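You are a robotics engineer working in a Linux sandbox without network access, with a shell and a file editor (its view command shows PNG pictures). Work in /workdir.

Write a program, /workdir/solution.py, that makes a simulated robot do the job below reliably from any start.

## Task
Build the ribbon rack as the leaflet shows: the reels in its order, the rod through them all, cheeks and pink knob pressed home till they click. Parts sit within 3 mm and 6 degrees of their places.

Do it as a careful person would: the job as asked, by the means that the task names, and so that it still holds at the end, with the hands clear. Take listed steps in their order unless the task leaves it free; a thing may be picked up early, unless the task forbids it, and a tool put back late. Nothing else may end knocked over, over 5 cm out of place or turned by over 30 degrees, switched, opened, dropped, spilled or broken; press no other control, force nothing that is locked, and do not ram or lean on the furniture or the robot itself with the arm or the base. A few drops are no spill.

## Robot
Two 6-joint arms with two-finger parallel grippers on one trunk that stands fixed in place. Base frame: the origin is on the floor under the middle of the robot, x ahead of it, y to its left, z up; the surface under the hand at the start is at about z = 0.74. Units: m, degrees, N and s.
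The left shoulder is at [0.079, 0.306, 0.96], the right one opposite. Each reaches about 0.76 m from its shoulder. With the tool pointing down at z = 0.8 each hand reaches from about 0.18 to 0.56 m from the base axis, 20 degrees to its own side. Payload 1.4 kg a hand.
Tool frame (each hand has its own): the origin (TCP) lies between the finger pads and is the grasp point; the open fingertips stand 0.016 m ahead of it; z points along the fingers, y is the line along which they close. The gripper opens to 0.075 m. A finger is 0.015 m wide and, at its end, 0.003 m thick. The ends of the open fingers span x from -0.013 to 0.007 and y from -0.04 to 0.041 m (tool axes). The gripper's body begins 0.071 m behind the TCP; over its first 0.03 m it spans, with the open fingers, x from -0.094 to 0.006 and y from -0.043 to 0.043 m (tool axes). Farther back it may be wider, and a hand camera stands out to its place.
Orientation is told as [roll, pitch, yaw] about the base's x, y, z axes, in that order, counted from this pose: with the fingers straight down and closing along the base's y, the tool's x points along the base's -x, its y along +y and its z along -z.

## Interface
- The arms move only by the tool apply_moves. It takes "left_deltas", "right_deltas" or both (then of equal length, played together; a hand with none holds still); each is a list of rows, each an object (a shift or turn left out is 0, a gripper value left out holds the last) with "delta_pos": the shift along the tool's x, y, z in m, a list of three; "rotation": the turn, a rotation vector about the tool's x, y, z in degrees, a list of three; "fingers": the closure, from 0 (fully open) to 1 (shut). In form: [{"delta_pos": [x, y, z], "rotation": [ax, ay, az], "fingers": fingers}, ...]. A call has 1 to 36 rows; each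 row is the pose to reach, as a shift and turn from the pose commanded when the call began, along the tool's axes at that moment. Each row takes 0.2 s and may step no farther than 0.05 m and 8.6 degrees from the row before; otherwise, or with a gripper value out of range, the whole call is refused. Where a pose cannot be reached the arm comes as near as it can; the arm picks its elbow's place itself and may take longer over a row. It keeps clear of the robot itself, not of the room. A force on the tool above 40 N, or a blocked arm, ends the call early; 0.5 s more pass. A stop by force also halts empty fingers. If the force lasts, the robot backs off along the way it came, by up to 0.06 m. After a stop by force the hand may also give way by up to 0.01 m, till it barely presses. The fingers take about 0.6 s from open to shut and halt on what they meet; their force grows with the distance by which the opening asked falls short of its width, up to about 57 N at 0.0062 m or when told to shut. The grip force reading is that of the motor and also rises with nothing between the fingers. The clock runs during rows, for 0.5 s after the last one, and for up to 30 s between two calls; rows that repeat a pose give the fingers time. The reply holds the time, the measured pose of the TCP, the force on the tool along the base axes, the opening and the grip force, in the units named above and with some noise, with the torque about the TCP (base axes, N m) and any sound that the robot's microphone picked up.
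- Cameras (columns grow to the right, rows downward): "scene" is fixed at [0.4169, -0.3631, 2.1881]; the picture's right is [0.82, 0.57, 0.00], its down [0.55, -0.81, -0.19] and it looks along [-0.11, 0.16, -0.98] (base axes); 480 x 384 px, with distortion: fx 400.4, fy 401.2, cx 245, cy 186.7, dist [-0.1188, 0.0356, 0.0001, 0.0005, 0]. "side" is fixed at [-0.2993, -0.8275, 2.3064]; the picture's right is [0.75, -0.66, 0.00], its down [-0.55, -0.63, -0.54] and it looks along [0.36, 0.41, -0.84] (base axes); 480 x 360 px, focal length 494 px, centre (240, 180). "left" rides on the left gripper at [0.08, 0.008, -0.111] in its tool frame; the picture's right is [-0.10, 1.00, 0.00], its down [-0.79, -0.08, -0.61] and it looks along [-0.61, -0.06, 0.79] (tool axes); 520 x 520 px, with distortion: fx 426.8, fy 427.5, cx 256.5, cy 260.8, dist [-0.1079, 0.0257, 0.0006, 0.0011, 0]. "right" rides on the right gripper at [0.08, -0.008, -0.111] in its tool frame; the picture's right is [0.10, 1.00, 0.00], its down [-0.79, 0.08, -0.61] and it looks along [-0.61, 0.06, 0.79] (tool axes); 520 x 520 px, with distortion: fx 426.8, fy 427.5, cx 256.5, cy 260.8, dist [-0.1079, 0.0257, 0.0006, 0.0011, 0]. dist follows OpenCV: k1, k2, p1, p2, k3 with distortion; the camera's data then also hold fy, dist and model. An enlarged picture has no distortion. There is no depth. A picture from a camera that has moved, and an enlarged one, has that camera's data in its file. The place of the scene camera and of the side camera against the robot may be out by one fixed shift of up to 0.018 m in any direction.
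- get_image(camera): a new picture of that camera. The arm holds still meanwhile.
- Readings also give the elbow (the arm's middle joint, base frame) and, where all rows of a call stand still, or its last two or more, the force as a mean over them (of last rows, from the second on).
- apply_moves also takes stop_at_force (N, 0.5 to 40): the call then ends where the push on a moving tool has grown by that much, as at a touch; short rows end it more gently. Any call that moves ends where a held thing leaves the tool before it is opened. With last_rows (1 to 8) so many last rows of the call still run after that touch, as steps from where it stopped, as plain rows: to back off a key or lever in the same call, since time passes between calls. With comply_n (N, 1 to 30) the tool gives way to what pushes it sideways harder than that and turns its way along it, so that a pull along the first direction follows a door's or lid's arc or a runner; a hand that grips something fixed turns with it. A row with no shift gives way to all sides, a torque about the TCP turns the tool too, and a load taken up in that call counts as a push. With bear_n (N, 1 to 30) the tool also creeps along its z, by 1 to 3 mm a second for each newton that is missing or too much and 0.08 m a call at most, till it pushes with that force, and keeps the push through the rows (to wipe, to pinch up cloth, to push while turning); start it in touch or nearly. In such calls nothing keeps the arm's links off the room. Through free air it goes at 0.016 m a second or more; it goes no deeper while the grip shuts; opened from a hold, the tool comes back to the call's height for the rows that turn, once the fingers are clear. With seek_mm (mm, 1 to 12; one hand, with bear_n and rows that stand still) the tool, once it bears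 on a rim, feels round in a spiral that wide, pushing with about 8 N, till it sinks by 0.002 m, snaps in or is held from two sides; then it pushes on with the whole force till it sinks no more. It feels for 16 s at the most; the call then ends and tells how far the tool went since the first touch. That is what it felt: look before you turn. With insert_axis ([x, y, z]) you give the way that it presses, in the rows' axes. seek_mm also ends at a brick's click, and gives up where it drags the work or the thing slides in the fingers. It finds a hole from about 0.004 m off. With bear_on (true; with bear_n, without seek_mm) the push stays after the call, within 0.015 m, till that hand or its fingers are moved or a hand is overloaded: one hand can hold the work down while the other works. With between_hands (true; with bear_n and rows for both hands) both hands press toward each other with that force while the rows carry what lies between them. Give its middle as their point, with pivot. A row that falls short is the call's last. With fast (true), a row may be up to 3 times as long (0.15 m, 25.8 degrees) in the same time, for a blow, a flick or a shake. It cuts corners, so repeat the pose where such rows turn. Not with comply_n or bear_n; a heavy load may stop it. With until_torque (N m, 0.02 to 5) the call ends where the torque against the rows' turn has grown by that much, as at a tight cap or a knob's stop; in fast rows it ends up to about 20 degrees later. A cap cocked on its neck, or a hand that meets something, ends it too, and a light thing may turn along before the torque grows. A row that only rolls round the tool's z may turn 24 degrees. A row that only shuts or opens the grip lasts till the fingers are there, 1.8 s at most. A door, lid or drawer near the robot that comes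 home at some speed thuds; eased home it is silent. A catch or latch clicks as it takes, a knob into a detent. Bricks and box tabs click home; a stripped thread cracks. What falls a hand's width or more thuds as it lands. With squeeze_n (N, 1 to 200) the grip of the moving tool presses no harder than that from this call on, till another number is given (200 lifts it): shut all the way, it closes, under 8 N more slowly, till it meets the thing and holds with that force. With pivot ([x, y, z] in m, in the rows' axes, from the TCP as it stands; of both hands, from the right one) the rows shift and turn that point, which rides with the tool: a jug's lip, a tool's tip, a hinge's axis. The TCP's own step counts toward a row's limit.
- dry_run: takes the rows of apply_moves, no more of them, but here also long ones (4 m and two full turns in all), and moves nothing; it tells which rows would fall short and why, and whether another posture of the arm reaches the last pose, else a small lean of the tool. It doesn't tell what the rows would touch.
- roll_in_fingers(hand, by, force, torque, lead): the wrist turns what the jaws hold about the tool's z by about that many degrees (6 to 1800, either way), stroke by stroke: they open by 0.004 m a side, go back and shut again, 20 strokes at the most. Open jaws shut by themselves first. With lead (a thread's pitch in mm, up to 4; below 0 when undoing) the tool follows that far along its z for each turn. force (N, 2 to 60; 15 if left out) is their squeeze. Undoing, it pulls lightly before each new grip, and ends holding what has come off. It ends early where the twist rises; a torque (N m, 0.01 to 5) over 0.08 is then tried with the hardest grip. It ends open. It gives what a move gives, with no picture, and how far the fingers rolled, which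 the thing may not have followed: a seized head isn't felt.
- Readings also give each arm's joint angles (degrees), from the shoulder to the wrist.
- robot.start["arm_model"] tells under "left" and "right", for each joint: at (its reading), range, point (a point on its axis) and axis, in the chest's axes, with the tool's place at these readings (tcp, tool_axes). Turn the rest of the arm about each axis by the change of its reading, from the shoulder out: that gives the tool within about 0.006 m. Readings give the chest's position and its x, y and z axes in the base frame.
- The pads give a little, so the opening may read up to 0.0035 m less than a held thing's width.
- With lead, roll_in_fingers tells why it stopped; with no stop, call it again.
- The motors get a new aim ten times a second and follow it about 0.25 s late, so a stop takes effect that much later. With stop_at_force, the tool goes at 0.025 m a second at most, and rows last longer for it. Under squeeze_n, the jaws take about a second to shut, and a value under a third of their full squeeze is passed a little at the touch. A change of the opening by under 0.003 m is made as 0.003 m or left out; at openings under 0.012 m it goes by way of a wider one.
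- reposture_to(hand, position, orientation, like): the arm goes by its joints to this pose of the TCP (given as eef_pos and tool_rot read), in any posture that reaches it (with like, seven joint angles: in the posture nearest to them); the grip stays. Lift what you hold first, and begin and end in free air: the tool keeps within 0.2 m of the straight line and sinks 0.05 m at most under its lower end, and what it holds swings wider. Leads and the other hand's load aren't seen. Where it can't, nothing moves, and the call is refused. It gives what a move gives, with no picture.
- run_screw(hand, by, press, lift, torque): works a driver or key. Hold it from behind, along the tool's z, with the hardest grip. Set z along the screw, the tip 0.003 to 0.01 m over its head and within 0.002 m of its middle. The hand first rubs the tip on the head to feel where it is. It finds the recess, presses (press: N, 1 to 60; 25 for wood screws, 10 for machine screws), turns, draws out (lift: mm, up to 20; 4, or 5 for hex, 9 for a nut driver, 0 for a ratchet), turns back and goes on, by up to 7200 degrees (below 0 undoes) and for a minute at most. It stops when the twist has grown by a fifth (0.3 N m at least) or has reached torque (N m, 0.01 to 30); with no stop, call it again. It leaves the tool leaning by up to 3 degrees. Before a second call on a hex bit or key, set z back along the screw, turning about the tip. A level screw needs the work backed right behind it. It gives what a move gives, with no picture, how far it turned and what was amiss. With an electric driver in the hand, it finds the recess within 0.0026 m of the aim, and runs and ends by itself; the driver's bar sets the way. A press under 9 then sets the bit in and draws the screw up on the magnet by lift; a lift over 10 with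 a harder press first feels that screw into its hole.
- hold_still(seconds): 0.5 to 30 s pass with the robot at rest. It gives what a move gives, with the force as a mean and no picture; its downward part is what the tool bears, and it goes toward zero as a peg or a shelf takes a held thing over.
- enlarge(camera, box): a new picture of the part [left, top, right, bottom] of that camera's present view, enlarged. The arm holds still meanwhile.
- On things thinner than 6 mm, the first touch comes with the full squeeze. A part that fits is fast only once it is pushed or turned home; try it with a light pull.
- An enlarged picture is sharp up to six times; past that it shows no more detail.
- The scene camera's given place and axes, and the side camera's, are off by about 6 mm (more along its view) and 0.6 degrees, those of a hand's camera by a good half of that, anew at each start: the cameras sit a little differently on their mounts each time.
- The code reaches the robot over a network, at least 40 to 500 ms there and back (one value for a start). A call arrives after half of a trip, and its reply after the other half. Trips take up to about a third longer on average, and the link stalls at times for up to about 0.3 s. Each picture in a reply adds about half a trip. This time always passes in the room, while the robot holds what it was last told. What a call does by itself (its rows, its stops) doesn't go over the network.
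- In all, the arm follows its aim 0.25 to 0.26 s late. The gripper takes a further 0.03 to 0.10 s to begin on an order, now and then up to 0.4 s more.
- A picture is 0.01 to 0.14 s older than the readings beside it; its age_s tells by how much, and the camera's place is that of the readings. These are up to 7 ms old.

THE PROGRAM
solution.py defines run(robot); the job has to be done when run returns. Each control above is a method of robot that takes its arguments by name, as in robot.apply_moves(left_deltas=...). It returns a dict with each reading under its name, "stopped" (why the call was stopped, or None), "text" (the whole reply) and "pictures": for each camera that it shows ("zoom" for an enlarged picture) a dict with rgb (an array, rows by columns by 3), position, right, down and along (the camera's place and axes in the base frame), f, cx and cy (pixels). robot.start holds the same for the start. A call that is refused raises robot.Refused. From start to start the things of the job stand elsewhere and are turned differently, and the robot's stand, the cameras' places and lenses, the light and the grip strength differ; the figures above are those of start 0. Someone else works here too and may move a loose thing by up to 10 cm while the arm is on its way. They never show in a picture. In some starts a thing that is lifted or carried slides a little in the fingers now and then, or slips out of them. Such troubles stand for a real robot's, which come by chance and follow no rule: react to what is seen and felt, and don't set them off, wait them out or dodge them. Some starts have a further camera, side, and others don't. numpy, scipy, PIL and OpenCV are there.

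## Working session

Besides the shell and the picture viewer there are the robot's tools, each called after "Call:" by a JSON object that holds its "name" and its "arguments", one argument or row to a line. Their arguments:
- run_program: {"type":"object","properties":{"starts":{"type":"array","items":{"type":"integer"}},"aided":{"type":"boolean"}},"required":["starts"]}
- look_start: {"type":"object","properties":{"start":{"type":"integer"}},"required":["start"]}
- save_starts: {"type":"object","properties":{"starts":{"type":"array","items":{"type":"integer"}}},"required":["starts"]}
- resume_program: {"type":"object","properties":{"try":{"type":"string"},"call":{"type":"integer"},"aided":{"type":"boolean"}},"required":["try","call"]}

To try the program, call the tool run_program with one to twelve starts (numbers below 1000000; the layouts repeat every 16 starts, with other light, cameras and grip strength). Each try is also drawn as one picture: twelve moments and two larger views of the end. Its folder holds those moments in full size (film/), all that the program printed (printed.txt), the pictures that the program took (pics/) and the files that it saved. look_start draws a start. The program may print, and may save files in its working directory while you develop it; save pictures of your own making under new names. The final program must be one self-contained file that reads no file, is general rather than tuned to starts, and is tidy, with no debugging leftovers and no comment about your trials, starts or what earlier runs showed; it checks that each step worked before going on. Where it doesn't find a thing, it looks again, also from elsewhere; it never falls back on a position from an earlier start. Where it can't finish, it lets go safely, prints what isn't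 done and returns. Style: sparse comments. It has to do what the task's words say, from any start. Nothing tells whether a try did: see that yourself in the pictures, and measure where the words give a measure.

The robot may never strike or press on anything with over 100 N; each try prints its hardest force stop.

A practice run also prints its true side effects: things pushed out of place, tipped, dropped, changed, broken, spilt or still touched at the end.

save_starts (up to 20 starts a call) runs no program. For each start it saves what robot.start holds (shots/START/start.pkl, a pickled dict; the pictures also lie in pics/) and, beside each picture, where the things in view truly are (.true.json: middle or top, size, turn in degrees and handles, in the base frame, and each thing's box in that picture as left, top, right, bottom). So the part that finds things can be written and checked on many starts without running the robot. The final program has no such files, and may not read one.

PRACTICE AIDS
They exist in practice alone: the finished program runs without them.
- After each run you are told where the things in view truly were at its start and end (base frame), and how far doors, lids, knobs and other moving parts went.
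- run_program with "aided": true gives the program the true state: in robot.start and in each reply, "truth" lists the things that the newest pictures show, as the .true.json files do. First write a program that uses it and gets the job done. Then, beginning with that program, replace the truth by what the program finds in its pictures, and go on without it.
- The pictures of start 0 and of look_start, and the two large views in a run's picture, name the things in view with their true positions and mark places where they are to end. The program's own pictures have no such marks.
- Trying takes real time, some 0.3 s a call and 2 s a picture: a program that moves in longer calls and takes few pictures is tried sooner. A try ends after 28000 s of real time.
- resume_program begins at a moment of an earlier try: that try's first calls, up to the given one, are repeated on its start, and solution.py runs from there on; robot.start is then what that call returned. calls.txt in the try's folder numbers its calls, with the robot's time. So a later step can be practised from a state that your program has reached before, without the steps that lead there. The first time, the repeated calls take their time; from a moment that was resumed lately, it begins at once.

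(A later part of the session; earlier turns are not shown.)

View /tmp/m.png

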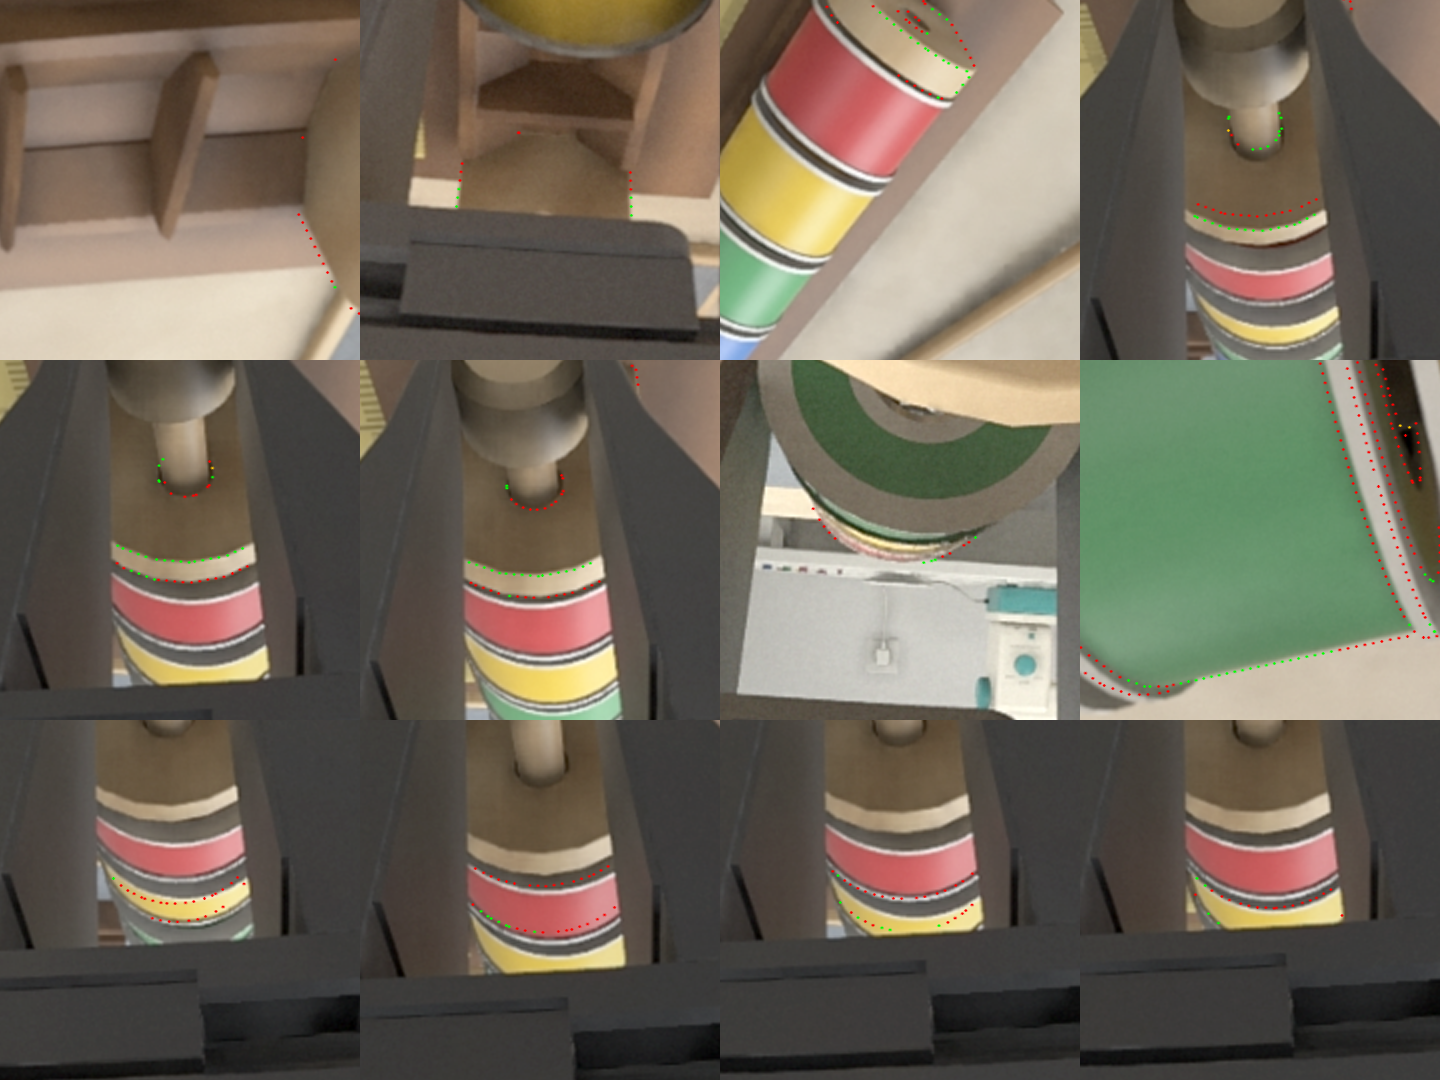

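```bash
cd /workdir; wc -l dev/*.py solution.py; ls dev/old | tail -5
```

```text
   226 dev/arm.py
    38 dev/bench.py
   457 dev/cell.py
    64 dev/dbg.py
    40 dev/dims.py
    23 dev/e1.py
    43 dev/e10.py
    15 dev/e11.py
    22 dev/e12.py
    32 dev/e13.py
    20 dev/e14.py
    30 dev/e2.py
    18 dev/e3.py
    18 dev/e4.py
    22 dev/e5.py
    38 dev/e6.py
    32 dev/e7.py
    44 dev/e8.py
    17 dev/e9.py
     9 dev/ed.py
    20 dev/ev.py
    12 dev/evc.py
   139 dev/find.py
    87 dev/fing.py
    26 dev/flex.py
    40 dev/fr.py
     8 dev/fr2.py
    27 dev/fr3.py
   140 dev/geo.py
   374 dev/job.py
    61 dev/kin.py
    39 dev/lib0.py
     7 dev/mod0.py
    38 dev/off.py
    79 dev/par.py
    27 dev/reach.py
    50 dev/rec.py
    15 dev/replay.py
    11 dev/res.py
   118 dev/room.py
   155 dev/see.py
    87 dev/shapes.py
     7 dev/t.py
    20 dev/t1.py
    13 dev/t10.py
     8 dev/t11.py
    13 dev/t12.py
     5 dev/t13.py
    22 dev/t14.py
     9 dev/t15.py
    21 dev/t16.py
    13 dev/t2.py
     7 dev/t20.py
    17 dev/t21.py
    13 dev/t22.py
    14 dev/t23.py
    17 dev/t24.py
    13 dev/t3.py
    15 dev/t4.py
    15 dev/t5.py
    26 dev/t6.py
     9 dev/t7.py
    26 dev/t8.py
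    16 dev/t9.py
    52 dev/tools.py
   173 dev/world.py
  1994 solution.py
  5306 total
v019
v021
v025
v029
world.py
```

```bash
cd /workdir/dev; cat job.py
```

```text
# ---------------------------------------------------------------- the job

DIVIDERS = [entry for k in (-1.5, -0.5, 0.5, 1.5) for entry in
            fan((0, k * PITCH, 29), (0, 180), 3, {11: abs(k) - 0.5}, range(-20, 50, 5))]
LEAD = 115  # mm by which the aim may lie beyond the tool in a push
FREE = (0, 0, 0)
SETBACKS = 20
SETBACKS = 5  #dbg


def tilted(point, about_x, about_y=0, about_z=0):
    return at(*point) @ spin(X, about_x) @ spin(Y, about_y) @ spin(Z, about_z) @ inv(at(*point))


class Load:
    """A held part on its way to its seat. Offsets are poses counted from the seat."""

    def __init__(self, base, hand, turn):
        self.base, self.hand, self.part, self.turn = base, hand, hand.held, turn

    def tool(self, offset):
        return self.base.T @ self.part.seat @ offset @ self.turn @ inv(self.part.local)

    def error(self, offset=pose()):
        """In mm and degrees."""
        return gap_of(self.part.seat @ offset, self.part.on(self.base) @ inv(self.turn)) / doubt(1, 1)


class Job(Cell):
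    def stations(self):
        """Free places to which the base can be drawn, its own first."""
        relief = self.relief(self.base, *self.base.children())
        free = relief.within & (relief.widen(9) < self.table.T[2, 3] + 2 * MM)
        foot = wire(self.base.solids[:1], 10)
        here = self.base.T
        goals = [flat(here[0, 3] + dx * MM, here[1, 3] + dy * MM, yaw * DEG, here[2, 3])
                 for dx in range(-175, 76, 25) for dy in range(-75, 76, 25) for yaw in (-30, -20, -10, -5, 0, 6, 12, 18)]
        return [here] + [goal for goal in goals if all(
            free[relief.index(apply(here @ nudge(gap_of(here, goal) * share), foot))].all() for share in (1, 0.75, 0.5))]

    def place_base(self, *stages):
        """Draws the base to where the hands best reach the parts of the first stage, and if it can be, of the next."""
        stations = self.stations()

        def costs(parts):
            total = np.zeros(len(stations))
            for part in parts:
                picks = {hand: np.minimum(self.holds(hand, part, part.T, [LIFT], self.relief(part))[0], 12) + part.kind.costs
                         for hand in self.hands_for(part)}
                total += [min((self.seat_costs(hand, part, station) + pick).min() for hand, pick in picks.items())
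                          for station in stations]
                if part is self.knob:
                    total += [self.pressing_grip(self.rod, station @ self.rod.seat)[0] for station in stations]
            return total

        now, later = (costs([part for part in parts if not part.fitted]) for parts in (stages + ([],))[:2])
        drawing = np.array([0] + [3 + miss(station, self.base.T) / 70 for station in stations[1:]])
        best = np.argmin(drawing + now + np.minimum(later, later.min() + 3))
        say('station', len(stations), now[0], later[0], '->', now[best], later[best], later.min(), self.base.T[:2, 3] * 1000, round(yaw_of(self.base.T) / DEG), stations[best][:2, 3] * 1000, round(yaw_of(stations[best]) / DEG))  #dbg
        if best:
            self.draw_base(stations[best])

    def draw_base(self, goal):
        shift, relief = inv(self.base.T) @ goal, self.relief()
        handles = Kind(DIVIDERS + [(cheek.seat @ hold, width, 8 + cost) for cheek in self.cheeks if cheek.fitted
                                   for hold, width, cost in fan((0, 0, 6), (0, 180), 9.8, {0: 0}, range(-20, 50, 5))])
        costs = {hand: handles.costs + rate(hand, self.base.T @ handles.grips, [LIFT], relief, [opened(handles.widths)])
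                 + rate(hand, goal @ handles.grips, [LIFT]) for hand in self.hands}
        hand = min(costs, key=lambda hand: costs[hand].min())
        k = costs[hand].argmin()
        say('handle', hand.name, costs[hand][k], tool_words(self.base.T @ handles.grips[k]))  #dbg
        if np.isinf(costs[hand][k]):
            return
        self.grasp(hand, self.base, handles.grips[k], handles.widths[k])
        hold, start = hand.on(self.base), self.base.T
        self.feed(hand, [(start @ shift @ hold, 0 * Z)], 8)
        moved = hand.T @ inv(hold)
        self.base.local = flat(moved[0, 3], moved[1, 3], yaw_of(moved))
        self.base.loosen(upright(4, 3))
        self.release(hand)
        self.look(hand, self.base)
        say('drawn', mmdeg(gap_of(start @ shift, self.base.T)))  #dbg

    def bring(self, part, offset):
        """Fetches a part and holds it at an offset from its seat."""
        hand = self.fetch(part)

        def plan():
            cost, turn = self.turned(hand, self.base.T @ part.seat, part.ways(self.base.T), part.kind.flips, self.relief())
            if np.isinf(cost):
                part.well_held = False
                raise Setback(f'the {part.name} cannot be set in its place in this grip')
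            return Load(self.base, hand, turn)

        self.travel(hand, self.aloft(hand, plan().tool(offset)))
        self.look(hand, self.base)
        if (part.support or 0) < FOUND:
            part.well_held = False
            raise Setback(f'the {part.name} does not sit in the fingers')
        return plan()

    def lead(self, load, stages, step):
        """Leads a load through stages of (offset, push along the base's axes)."""
        self.feed(load.hand, [(load.tool(offset), self.base.T[:3, :3] @ push) for offset, push in stages], step)

    def touched(self, hand, doubts=IN_HAND):
        """Looks again after the held part has met the base."""
        self.base.loosen(upright(3, 1.5))
        hand.loosen(np.full(6, 0.2 * DEG))
        self.look(hand, self.base, doubts)

    def leave(self, hand):
        """Lets go of a part in its seat and makes sure that it is there."""
        part = hand.held
        if part is self.rod:
            part.fitted = True
            return self.release(hand, self.base, at(y=part.on(self.base)[1, 3] / MM, z=AXIS_Z), SEATED)
        self.release(hand, self.base, part.seat, SEATED)
        self.look(hand, part)
        error = gap_of(part.seat, part.local) / doubt(1, 1)
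        say('  left', error)  #dbg
        part.fitted = np.linalg.norm(error[:3]) < 4 + 4 * (part is self.knob) and np.hypot(error[3], error[5]) < 6
        if not part.fitted:
            part.put(self.table, part.on(self.table), FALLEN)
            raise Setback(f'the {part.name} does not sit in its place')

    def press(self, part, *hands):
        """Pushes with growing force, and rocks the tool, till the part clicks. Then lets go."""
        aims, mark = {hand: hand.aim for hand in hands}, len(self.clicks) - 1
        part.presses += 1
        for force in (8, 11, 14, 17, 20, 23):
            plans = {}
            for hand in hands:
                lead = aims[hand] + hand.give(force * hand.held.push(self.base.T)) - hand.q
                lead *= min(1, LEAD / miss(hand.chain.forward(hand.q + lead), hand.chain.forward(hand.q)))
                rocks = [hand.nearest(hand.T @ spin(axis, 2)) - hand.nearest(hand.T) for axis in (X, Y, -X, -Y)] * (force > 17)
                plans[hand] = [*np.linspace(hand.aim, hand.q + lead, 4)[1:], *(hand.q + lead + rock for rock in rocks), hand.q + lead]
            self.play(plans, rest=2)
            say('  press', force, *[miss(hand.chain.forward(hand.aim), hand.chain.forward(hand.q)) for hand in hands], *[Load(self.base, hand, pose()).error()[:3] for hand in hands])  #dbg
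            if max(self.clicks[mark:]) > self.clicks[mark]:
                part.clicked, part.presses = True, 1
                break
        self.relax(*hands)
        for hand in hands:
            self.leave(hand)

    def secure(self):
        """Presses again till as many clicks stand as parts need them, first those parts that gave none."""
        parts = [part for part in self.parts if part.fitted and part.kind.clicks]
        while self.clicks[-1] < len(parts):
            part = min(parts, key=lambda part: part.presses + 2 * part.clicked)
            if part.presses + 2 * part.clicked > 3:
                return
            self.park(*self.hands)
            hands = [self.back_rod()] if part is self.knob else []
            self.press(part, *hands, self.regrip(part))

    def fit_cheek(self, cheek):
        """The tenon goes in by one corner, is drawn against two walls of the slot and then set upright."""
        out = np.sign(cheek.seat[1, 3])
        load = self.bring(cheek, at(0, 5 * out, 52))
        hand, watcher = load.hand, self.other(load.hand)
        # Drawn the way in which a push makes the soft arm sink, the corner stays in the slot.
        rise = hand.rise() @ self.base.T[:3, :3]
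        side, dip = -np.sign(rise[0]), max(0, -out * rise[1])

        def corner(x, y, z, pitch=12, roll=6):
            return at(side * x, out * y, 12 + z) @ tilted((13 * side, 4.9 * out, -43), -out * roll, side * pitch)

        def legs(z):
            return [[(corner(-8, 3.5, z + 4), FREE), (corner(-8, 3.5, z), FREE),
                     (corner(-8, -6, z - 1 - dip), (0, -1, 0)), (corner(-8, -5, min(z, 0) - 3.5 - dip), (0, -1, 0))],
                    [(corner(-5, 0, -6), (1, 0, -0.5)), (corner(2, 2, -8, 12, 4), (3.5, 0.7, -1))],
                    [(corner(1, 1, -9, 6, 2), (2, 0.5, -4)), (pose(), (0, 0, -3.5))]]

        hover = corner(-8, 3.5, 14)
        self.move(hand, load.tool(corner(-8, 3.5, 40)), 8)
        yaws = yaw_of(self.base.T) / DEG - watcher.sign * np.array([75, 60, 45])
        self.track(self.behold(watcher, cheek.T[:3, 3] - 0.05 * Z, yaws, (40, 30, 50), 430, alone=False), self.base)
        self.look(hand, self.base)
        for height in (1, 1, -1, 1, 2.5, -1, 0):
            self.move(hand, load.tool(hover), 6)
            self.look(hand, self.base)
            view = self.zoom(watcher.camera, cheek.T[:3, 3] - 0.025 * Z, 70)
            self.track(view, self.base)
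            self.refit(view, cheek, IN_HAND, 0.85)
            say('  hover', load.error(hover))  #dbg
            if np.abs(load.error(hover)).max() < 6:
                for stages in legs(height):
                    self.lead(load, [(offset, np.multiply(push, (side, out, 1))) for offset, push in stages], 1.5)
                    say('     corner', (apply(inv(cheek.seat) @ cheek.on(self.base) @ inv(load.turn), np.array([13 * side, out * 4.9, -43]) * MM) / MM - [13 * side, out * 4.9, -31]) * [side, out, 1])  #dbg
                self.relax(hand)
                self.touched(hand)
                say('  fed', load.error())  #dbg
                if load.error()[2] < 7:
                    return self.press(cheek, hand)
            self.move(hand, raised(hand.T, 40 - load.error()[2]), 5, rest=0)
        cheek.well_held = False
        raise Setback(f'the {cheek.name} does not enter its slot')

    def fit_reel(self, reel):
        """A reel goes down along its cheek, or aslant: one rim enters, is led to its wall, and the other follows."""
        def rim(side, y, z):
            return at(0, y, z) @ tilted((0, side * 15, -26), -side * 6)

        def along_cheek(side):
            return [(at(0, 3 * side, 24), (0, side, 0)), (at(0, 3 * side, 11), (0, side, 0))]

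        if reel is self.reels[0]:
            above, hover, ways = at(0, -9, 62), at(0, -6, 30), [along_cheek(1)]
        elif reel is self.reels[-1]:
            above, hover = rim(1, -2, 72), rim(1, -2, 60)
            ways = [[(rim(1, -2, 41), FREE), (rim(1, 3.5, 41), (0, 1, 0)), (at(0, 1.3, 31), FREE)], along_cheek(-1)]
        else:
            above, hover = rim(-1, -7, 62), rim(-1, -2, 30)
            ways = [[(rim(-1, 3.5, 24), FREE), (rim(-1, 3.5, 9), FREE), (rim(-1, -2, 9), (0, -2, 0))]]
        ways[-1] += [(at(z=5), FREE), (at(z=-1.5), (0, 0, -1))]
        load = self.bring(reel, above)
        hand = load.hand
        for _ in range(5):
            self.move(hand, load.tool(above), 6, rest=0)
            self.move(hand, load.tool(hover), 5)
            self.look(hand, self.base)
            say('  hover', load.error(hover))  #dbg
            if load.error(hover)[2] < 8:
                for stages in ways:
                    self.lead(load, stages, 2)
                    say('  led', load.error())  #dbg
                    if load.error(stages[-1][0])[2] > 9:
                        break
            self.touched(hand)
            say('  fed', load.error())  #dbg
            if load.error()[2] < 6:
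                return self.leave(hand)
            self.relax(hand)
            self.move(hand, raised(hand.T, max(5, -load.error(above)[2])), 6)
        reel.well_held = False
        raise Setback(f'the {reel.name} does not enter its bay')

    def fit_rod(self, rod):
        """The rod goes in stage by stage, its tip a little low, as the bores of the reels are."""
        if not any(hand.held for hand in self.hands):
            self.inspect()
            if self.in_lane(apply(self.knob.T, self.knob.points)):
                self.take(self.knob, direct=False)
        load = self.bring(rod, at(0, 232, 12))
        hand, out = load.hand, 222
        for goal, dip in ((180, 0.5), (145, 1), (110, 1), (75, 1), (42, 0.5), (0, 0)):
            # A tip that sticks is tried all round. Once it is in the far cheek, the rod only needs pushing.
            for lift, swing in [(0, 0), (1, 0), (0, 1), (0, -1), (-1, 0)] * 2:
                if out > 200:
                    self.aim_at(load, at(0, 219, 0), (0, -216.5, 0))
                slant, push = (tilted((0, -15.5, 0), dip - lift, 0, swing), 0.5) if out > 23 else (pose(), 2)
                before = self.base.T  #dbg
                self.lead(load, [(slant @ at(y=(out + goal) / 2), (0, -0.5, 0)), (slant @ at(y=goal), (0, -push, 0))], 4)
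                self.base.loosen(doubt((0, 8, 0), 0))
                self.touched(hand, IN_HAND[:1])
                out = load.error()[1]
                say('  fed', goal, load.error(), 'base', mmdeg(gap_of(before, self.base.T))[[0, 1, 5]])  #dbg
                if out < goal + (15 if goal else 8):
                    break
                if out > 23:
                    out += 14
                    self.move(hand, load.tool(at(y=out)), 4)
                    self.look(hand, self.base, IN_HAND[:1])
            else:
                rod.well_held = False
                raise Setback('the rod does not go through')
        self.leave(hand)

    def aim_at(self, load, offset, point):
        """Holds a load at an offset, till one of its points is well on the line of the rod."""
        for _ in range(4):
            self.move(load.hand, load.tool(pose(0.008 * unit(load.part.entry) + 0.005 * Z) @ offset), 6, rest=0)
            self.move(load.hand, load.tool(offset), 3)
            self.look(load.hand, self.base)
            error = load.error(offset)
            error = error[:3] + np.cross(error[3:] * DEG, point)
            say('  aim', error, load.error(offset))  #dbg
            if np.hypot(error[0], error[2]) < 2.2:
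                break

    def back_rod(self):
        """The left hand pushes the rod's head home and holds it against the push on the knob."""
        rod = Load(self.base, self.regrip(self.rod), pose())
        self.lead(rod, [(at(y=-1), (0, -1.5, 0))], 2)
        self.touched(rod.hand, IN_HAND[:1])
        say('  rod', rod.error())  #dbg
        return rod.hand

    def fit_knob(self, knob):
        load = self.bring(knob, at(0, -42, 8))
        rod = Load(self.base, self.back_rod(), pose())
        for _ in range(6):
            self.aim_at(load, at(y=-26), (0, 12, 0))
            self.lead(load, [(at(y=1), (0, 1.5, 0))], 2.5)
            self.base.loosen(upright(3, 1))
            self.track(self.picture(self.right.camera), self.base)
            say('  fed', load.error(), rod.error())  #dbg
            if load.error()[1] - rod.error()[1] > -11:
                # Upright fingers would press on the cheek.
                if knob.local[2, 1] < 0.6:
                    self.leave(self.right)
                    self.regrip(knob)
                return self.press(knob, *self.hands)
            self.relax(*self.hands)
        knob.well_held = False
        raise Setback('the knob does not go on')

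    def inspect(self):
        """Looks whether all that was fitted still sits in its place."""
        view = self.from_above(self.base.T[:3, 3] + 0.05 * Z, 320)
        self.check(view, self.base)
        say('inspect', *[(part.support or 0) * 10 for part in self.parts if part.fitted])  #dbg
        for part in self.reels + [self.knob]:
            if part.fitted and (part.support or 0) < FOUND:
                self.check(view, part)

    def free_hands(self):
        """Lets go of what is in its seat, gone or not a part, and lifts anything else clear."""
        for hand in self.hands:
            if hand.emptied():
                hand.held.lost, hand.held.fitted = True, False
                self.release(hand, self.table, hand.held.on(self.table), FALLEN)
            elif hand.held and (hand.held.fitted or miss(hand.held.on(self.base), hand.held.seat) < 8):
                self.leave(hand)
            elif hand.shut and not hand.held:
                self.release(hand)
        for hand in self.hands:
            if hand.held:
                self.relax(hand)
                self.withdraw(hand)

    def build(self):
        """Finds out where everything is and goes on from there."""
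        self.free_hands()
        self.survey()
        steps = {CHEEK: self.fit_cheek, REEL: self.fit_reel, ROD: self.fit_rod, KNOB: self.fit_knob}
        stages = self.cheeks, self.parts[2:]
        for k, parts in enumerate(stages):
            if not all(part.fitted for part in parts) and not any(hand.held for hand in self.hands):
                self.place_base(*stages[k:])
            for part in parts:
                if not part.fitted:
                    steps[part.kind](part)
                self.secure()
        self.inspect()
        self.park(*self.hands)

    def give_up(self):
        with suppress(Setback):
            self.free_hands()
        for hand in self.hands:
            with suppress(Setback):
                if hand.held:
                    self.lay(hand)
                self.park(hand)
        missing = [part.name for part in self.parts if part.lost or not part.fitted]
        print('Not fitted: ' + ', '.join(missing) if missing else 'All is fitted, but the last check could not be made.')


def run(robot):
    job = Job(robot)
    for job.setbacks in range(SETBACKS):
        try:
            job.build()
            print('The rack is built.' if job.clicks[-1] >= 3 else 'The rack is put together, but not all clicks were heard.')
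            return
        except Setback as setback:
            print(f'Setback: {setback}')
            say('SETBACK', setback)  #dbg
    job.give_up()
```

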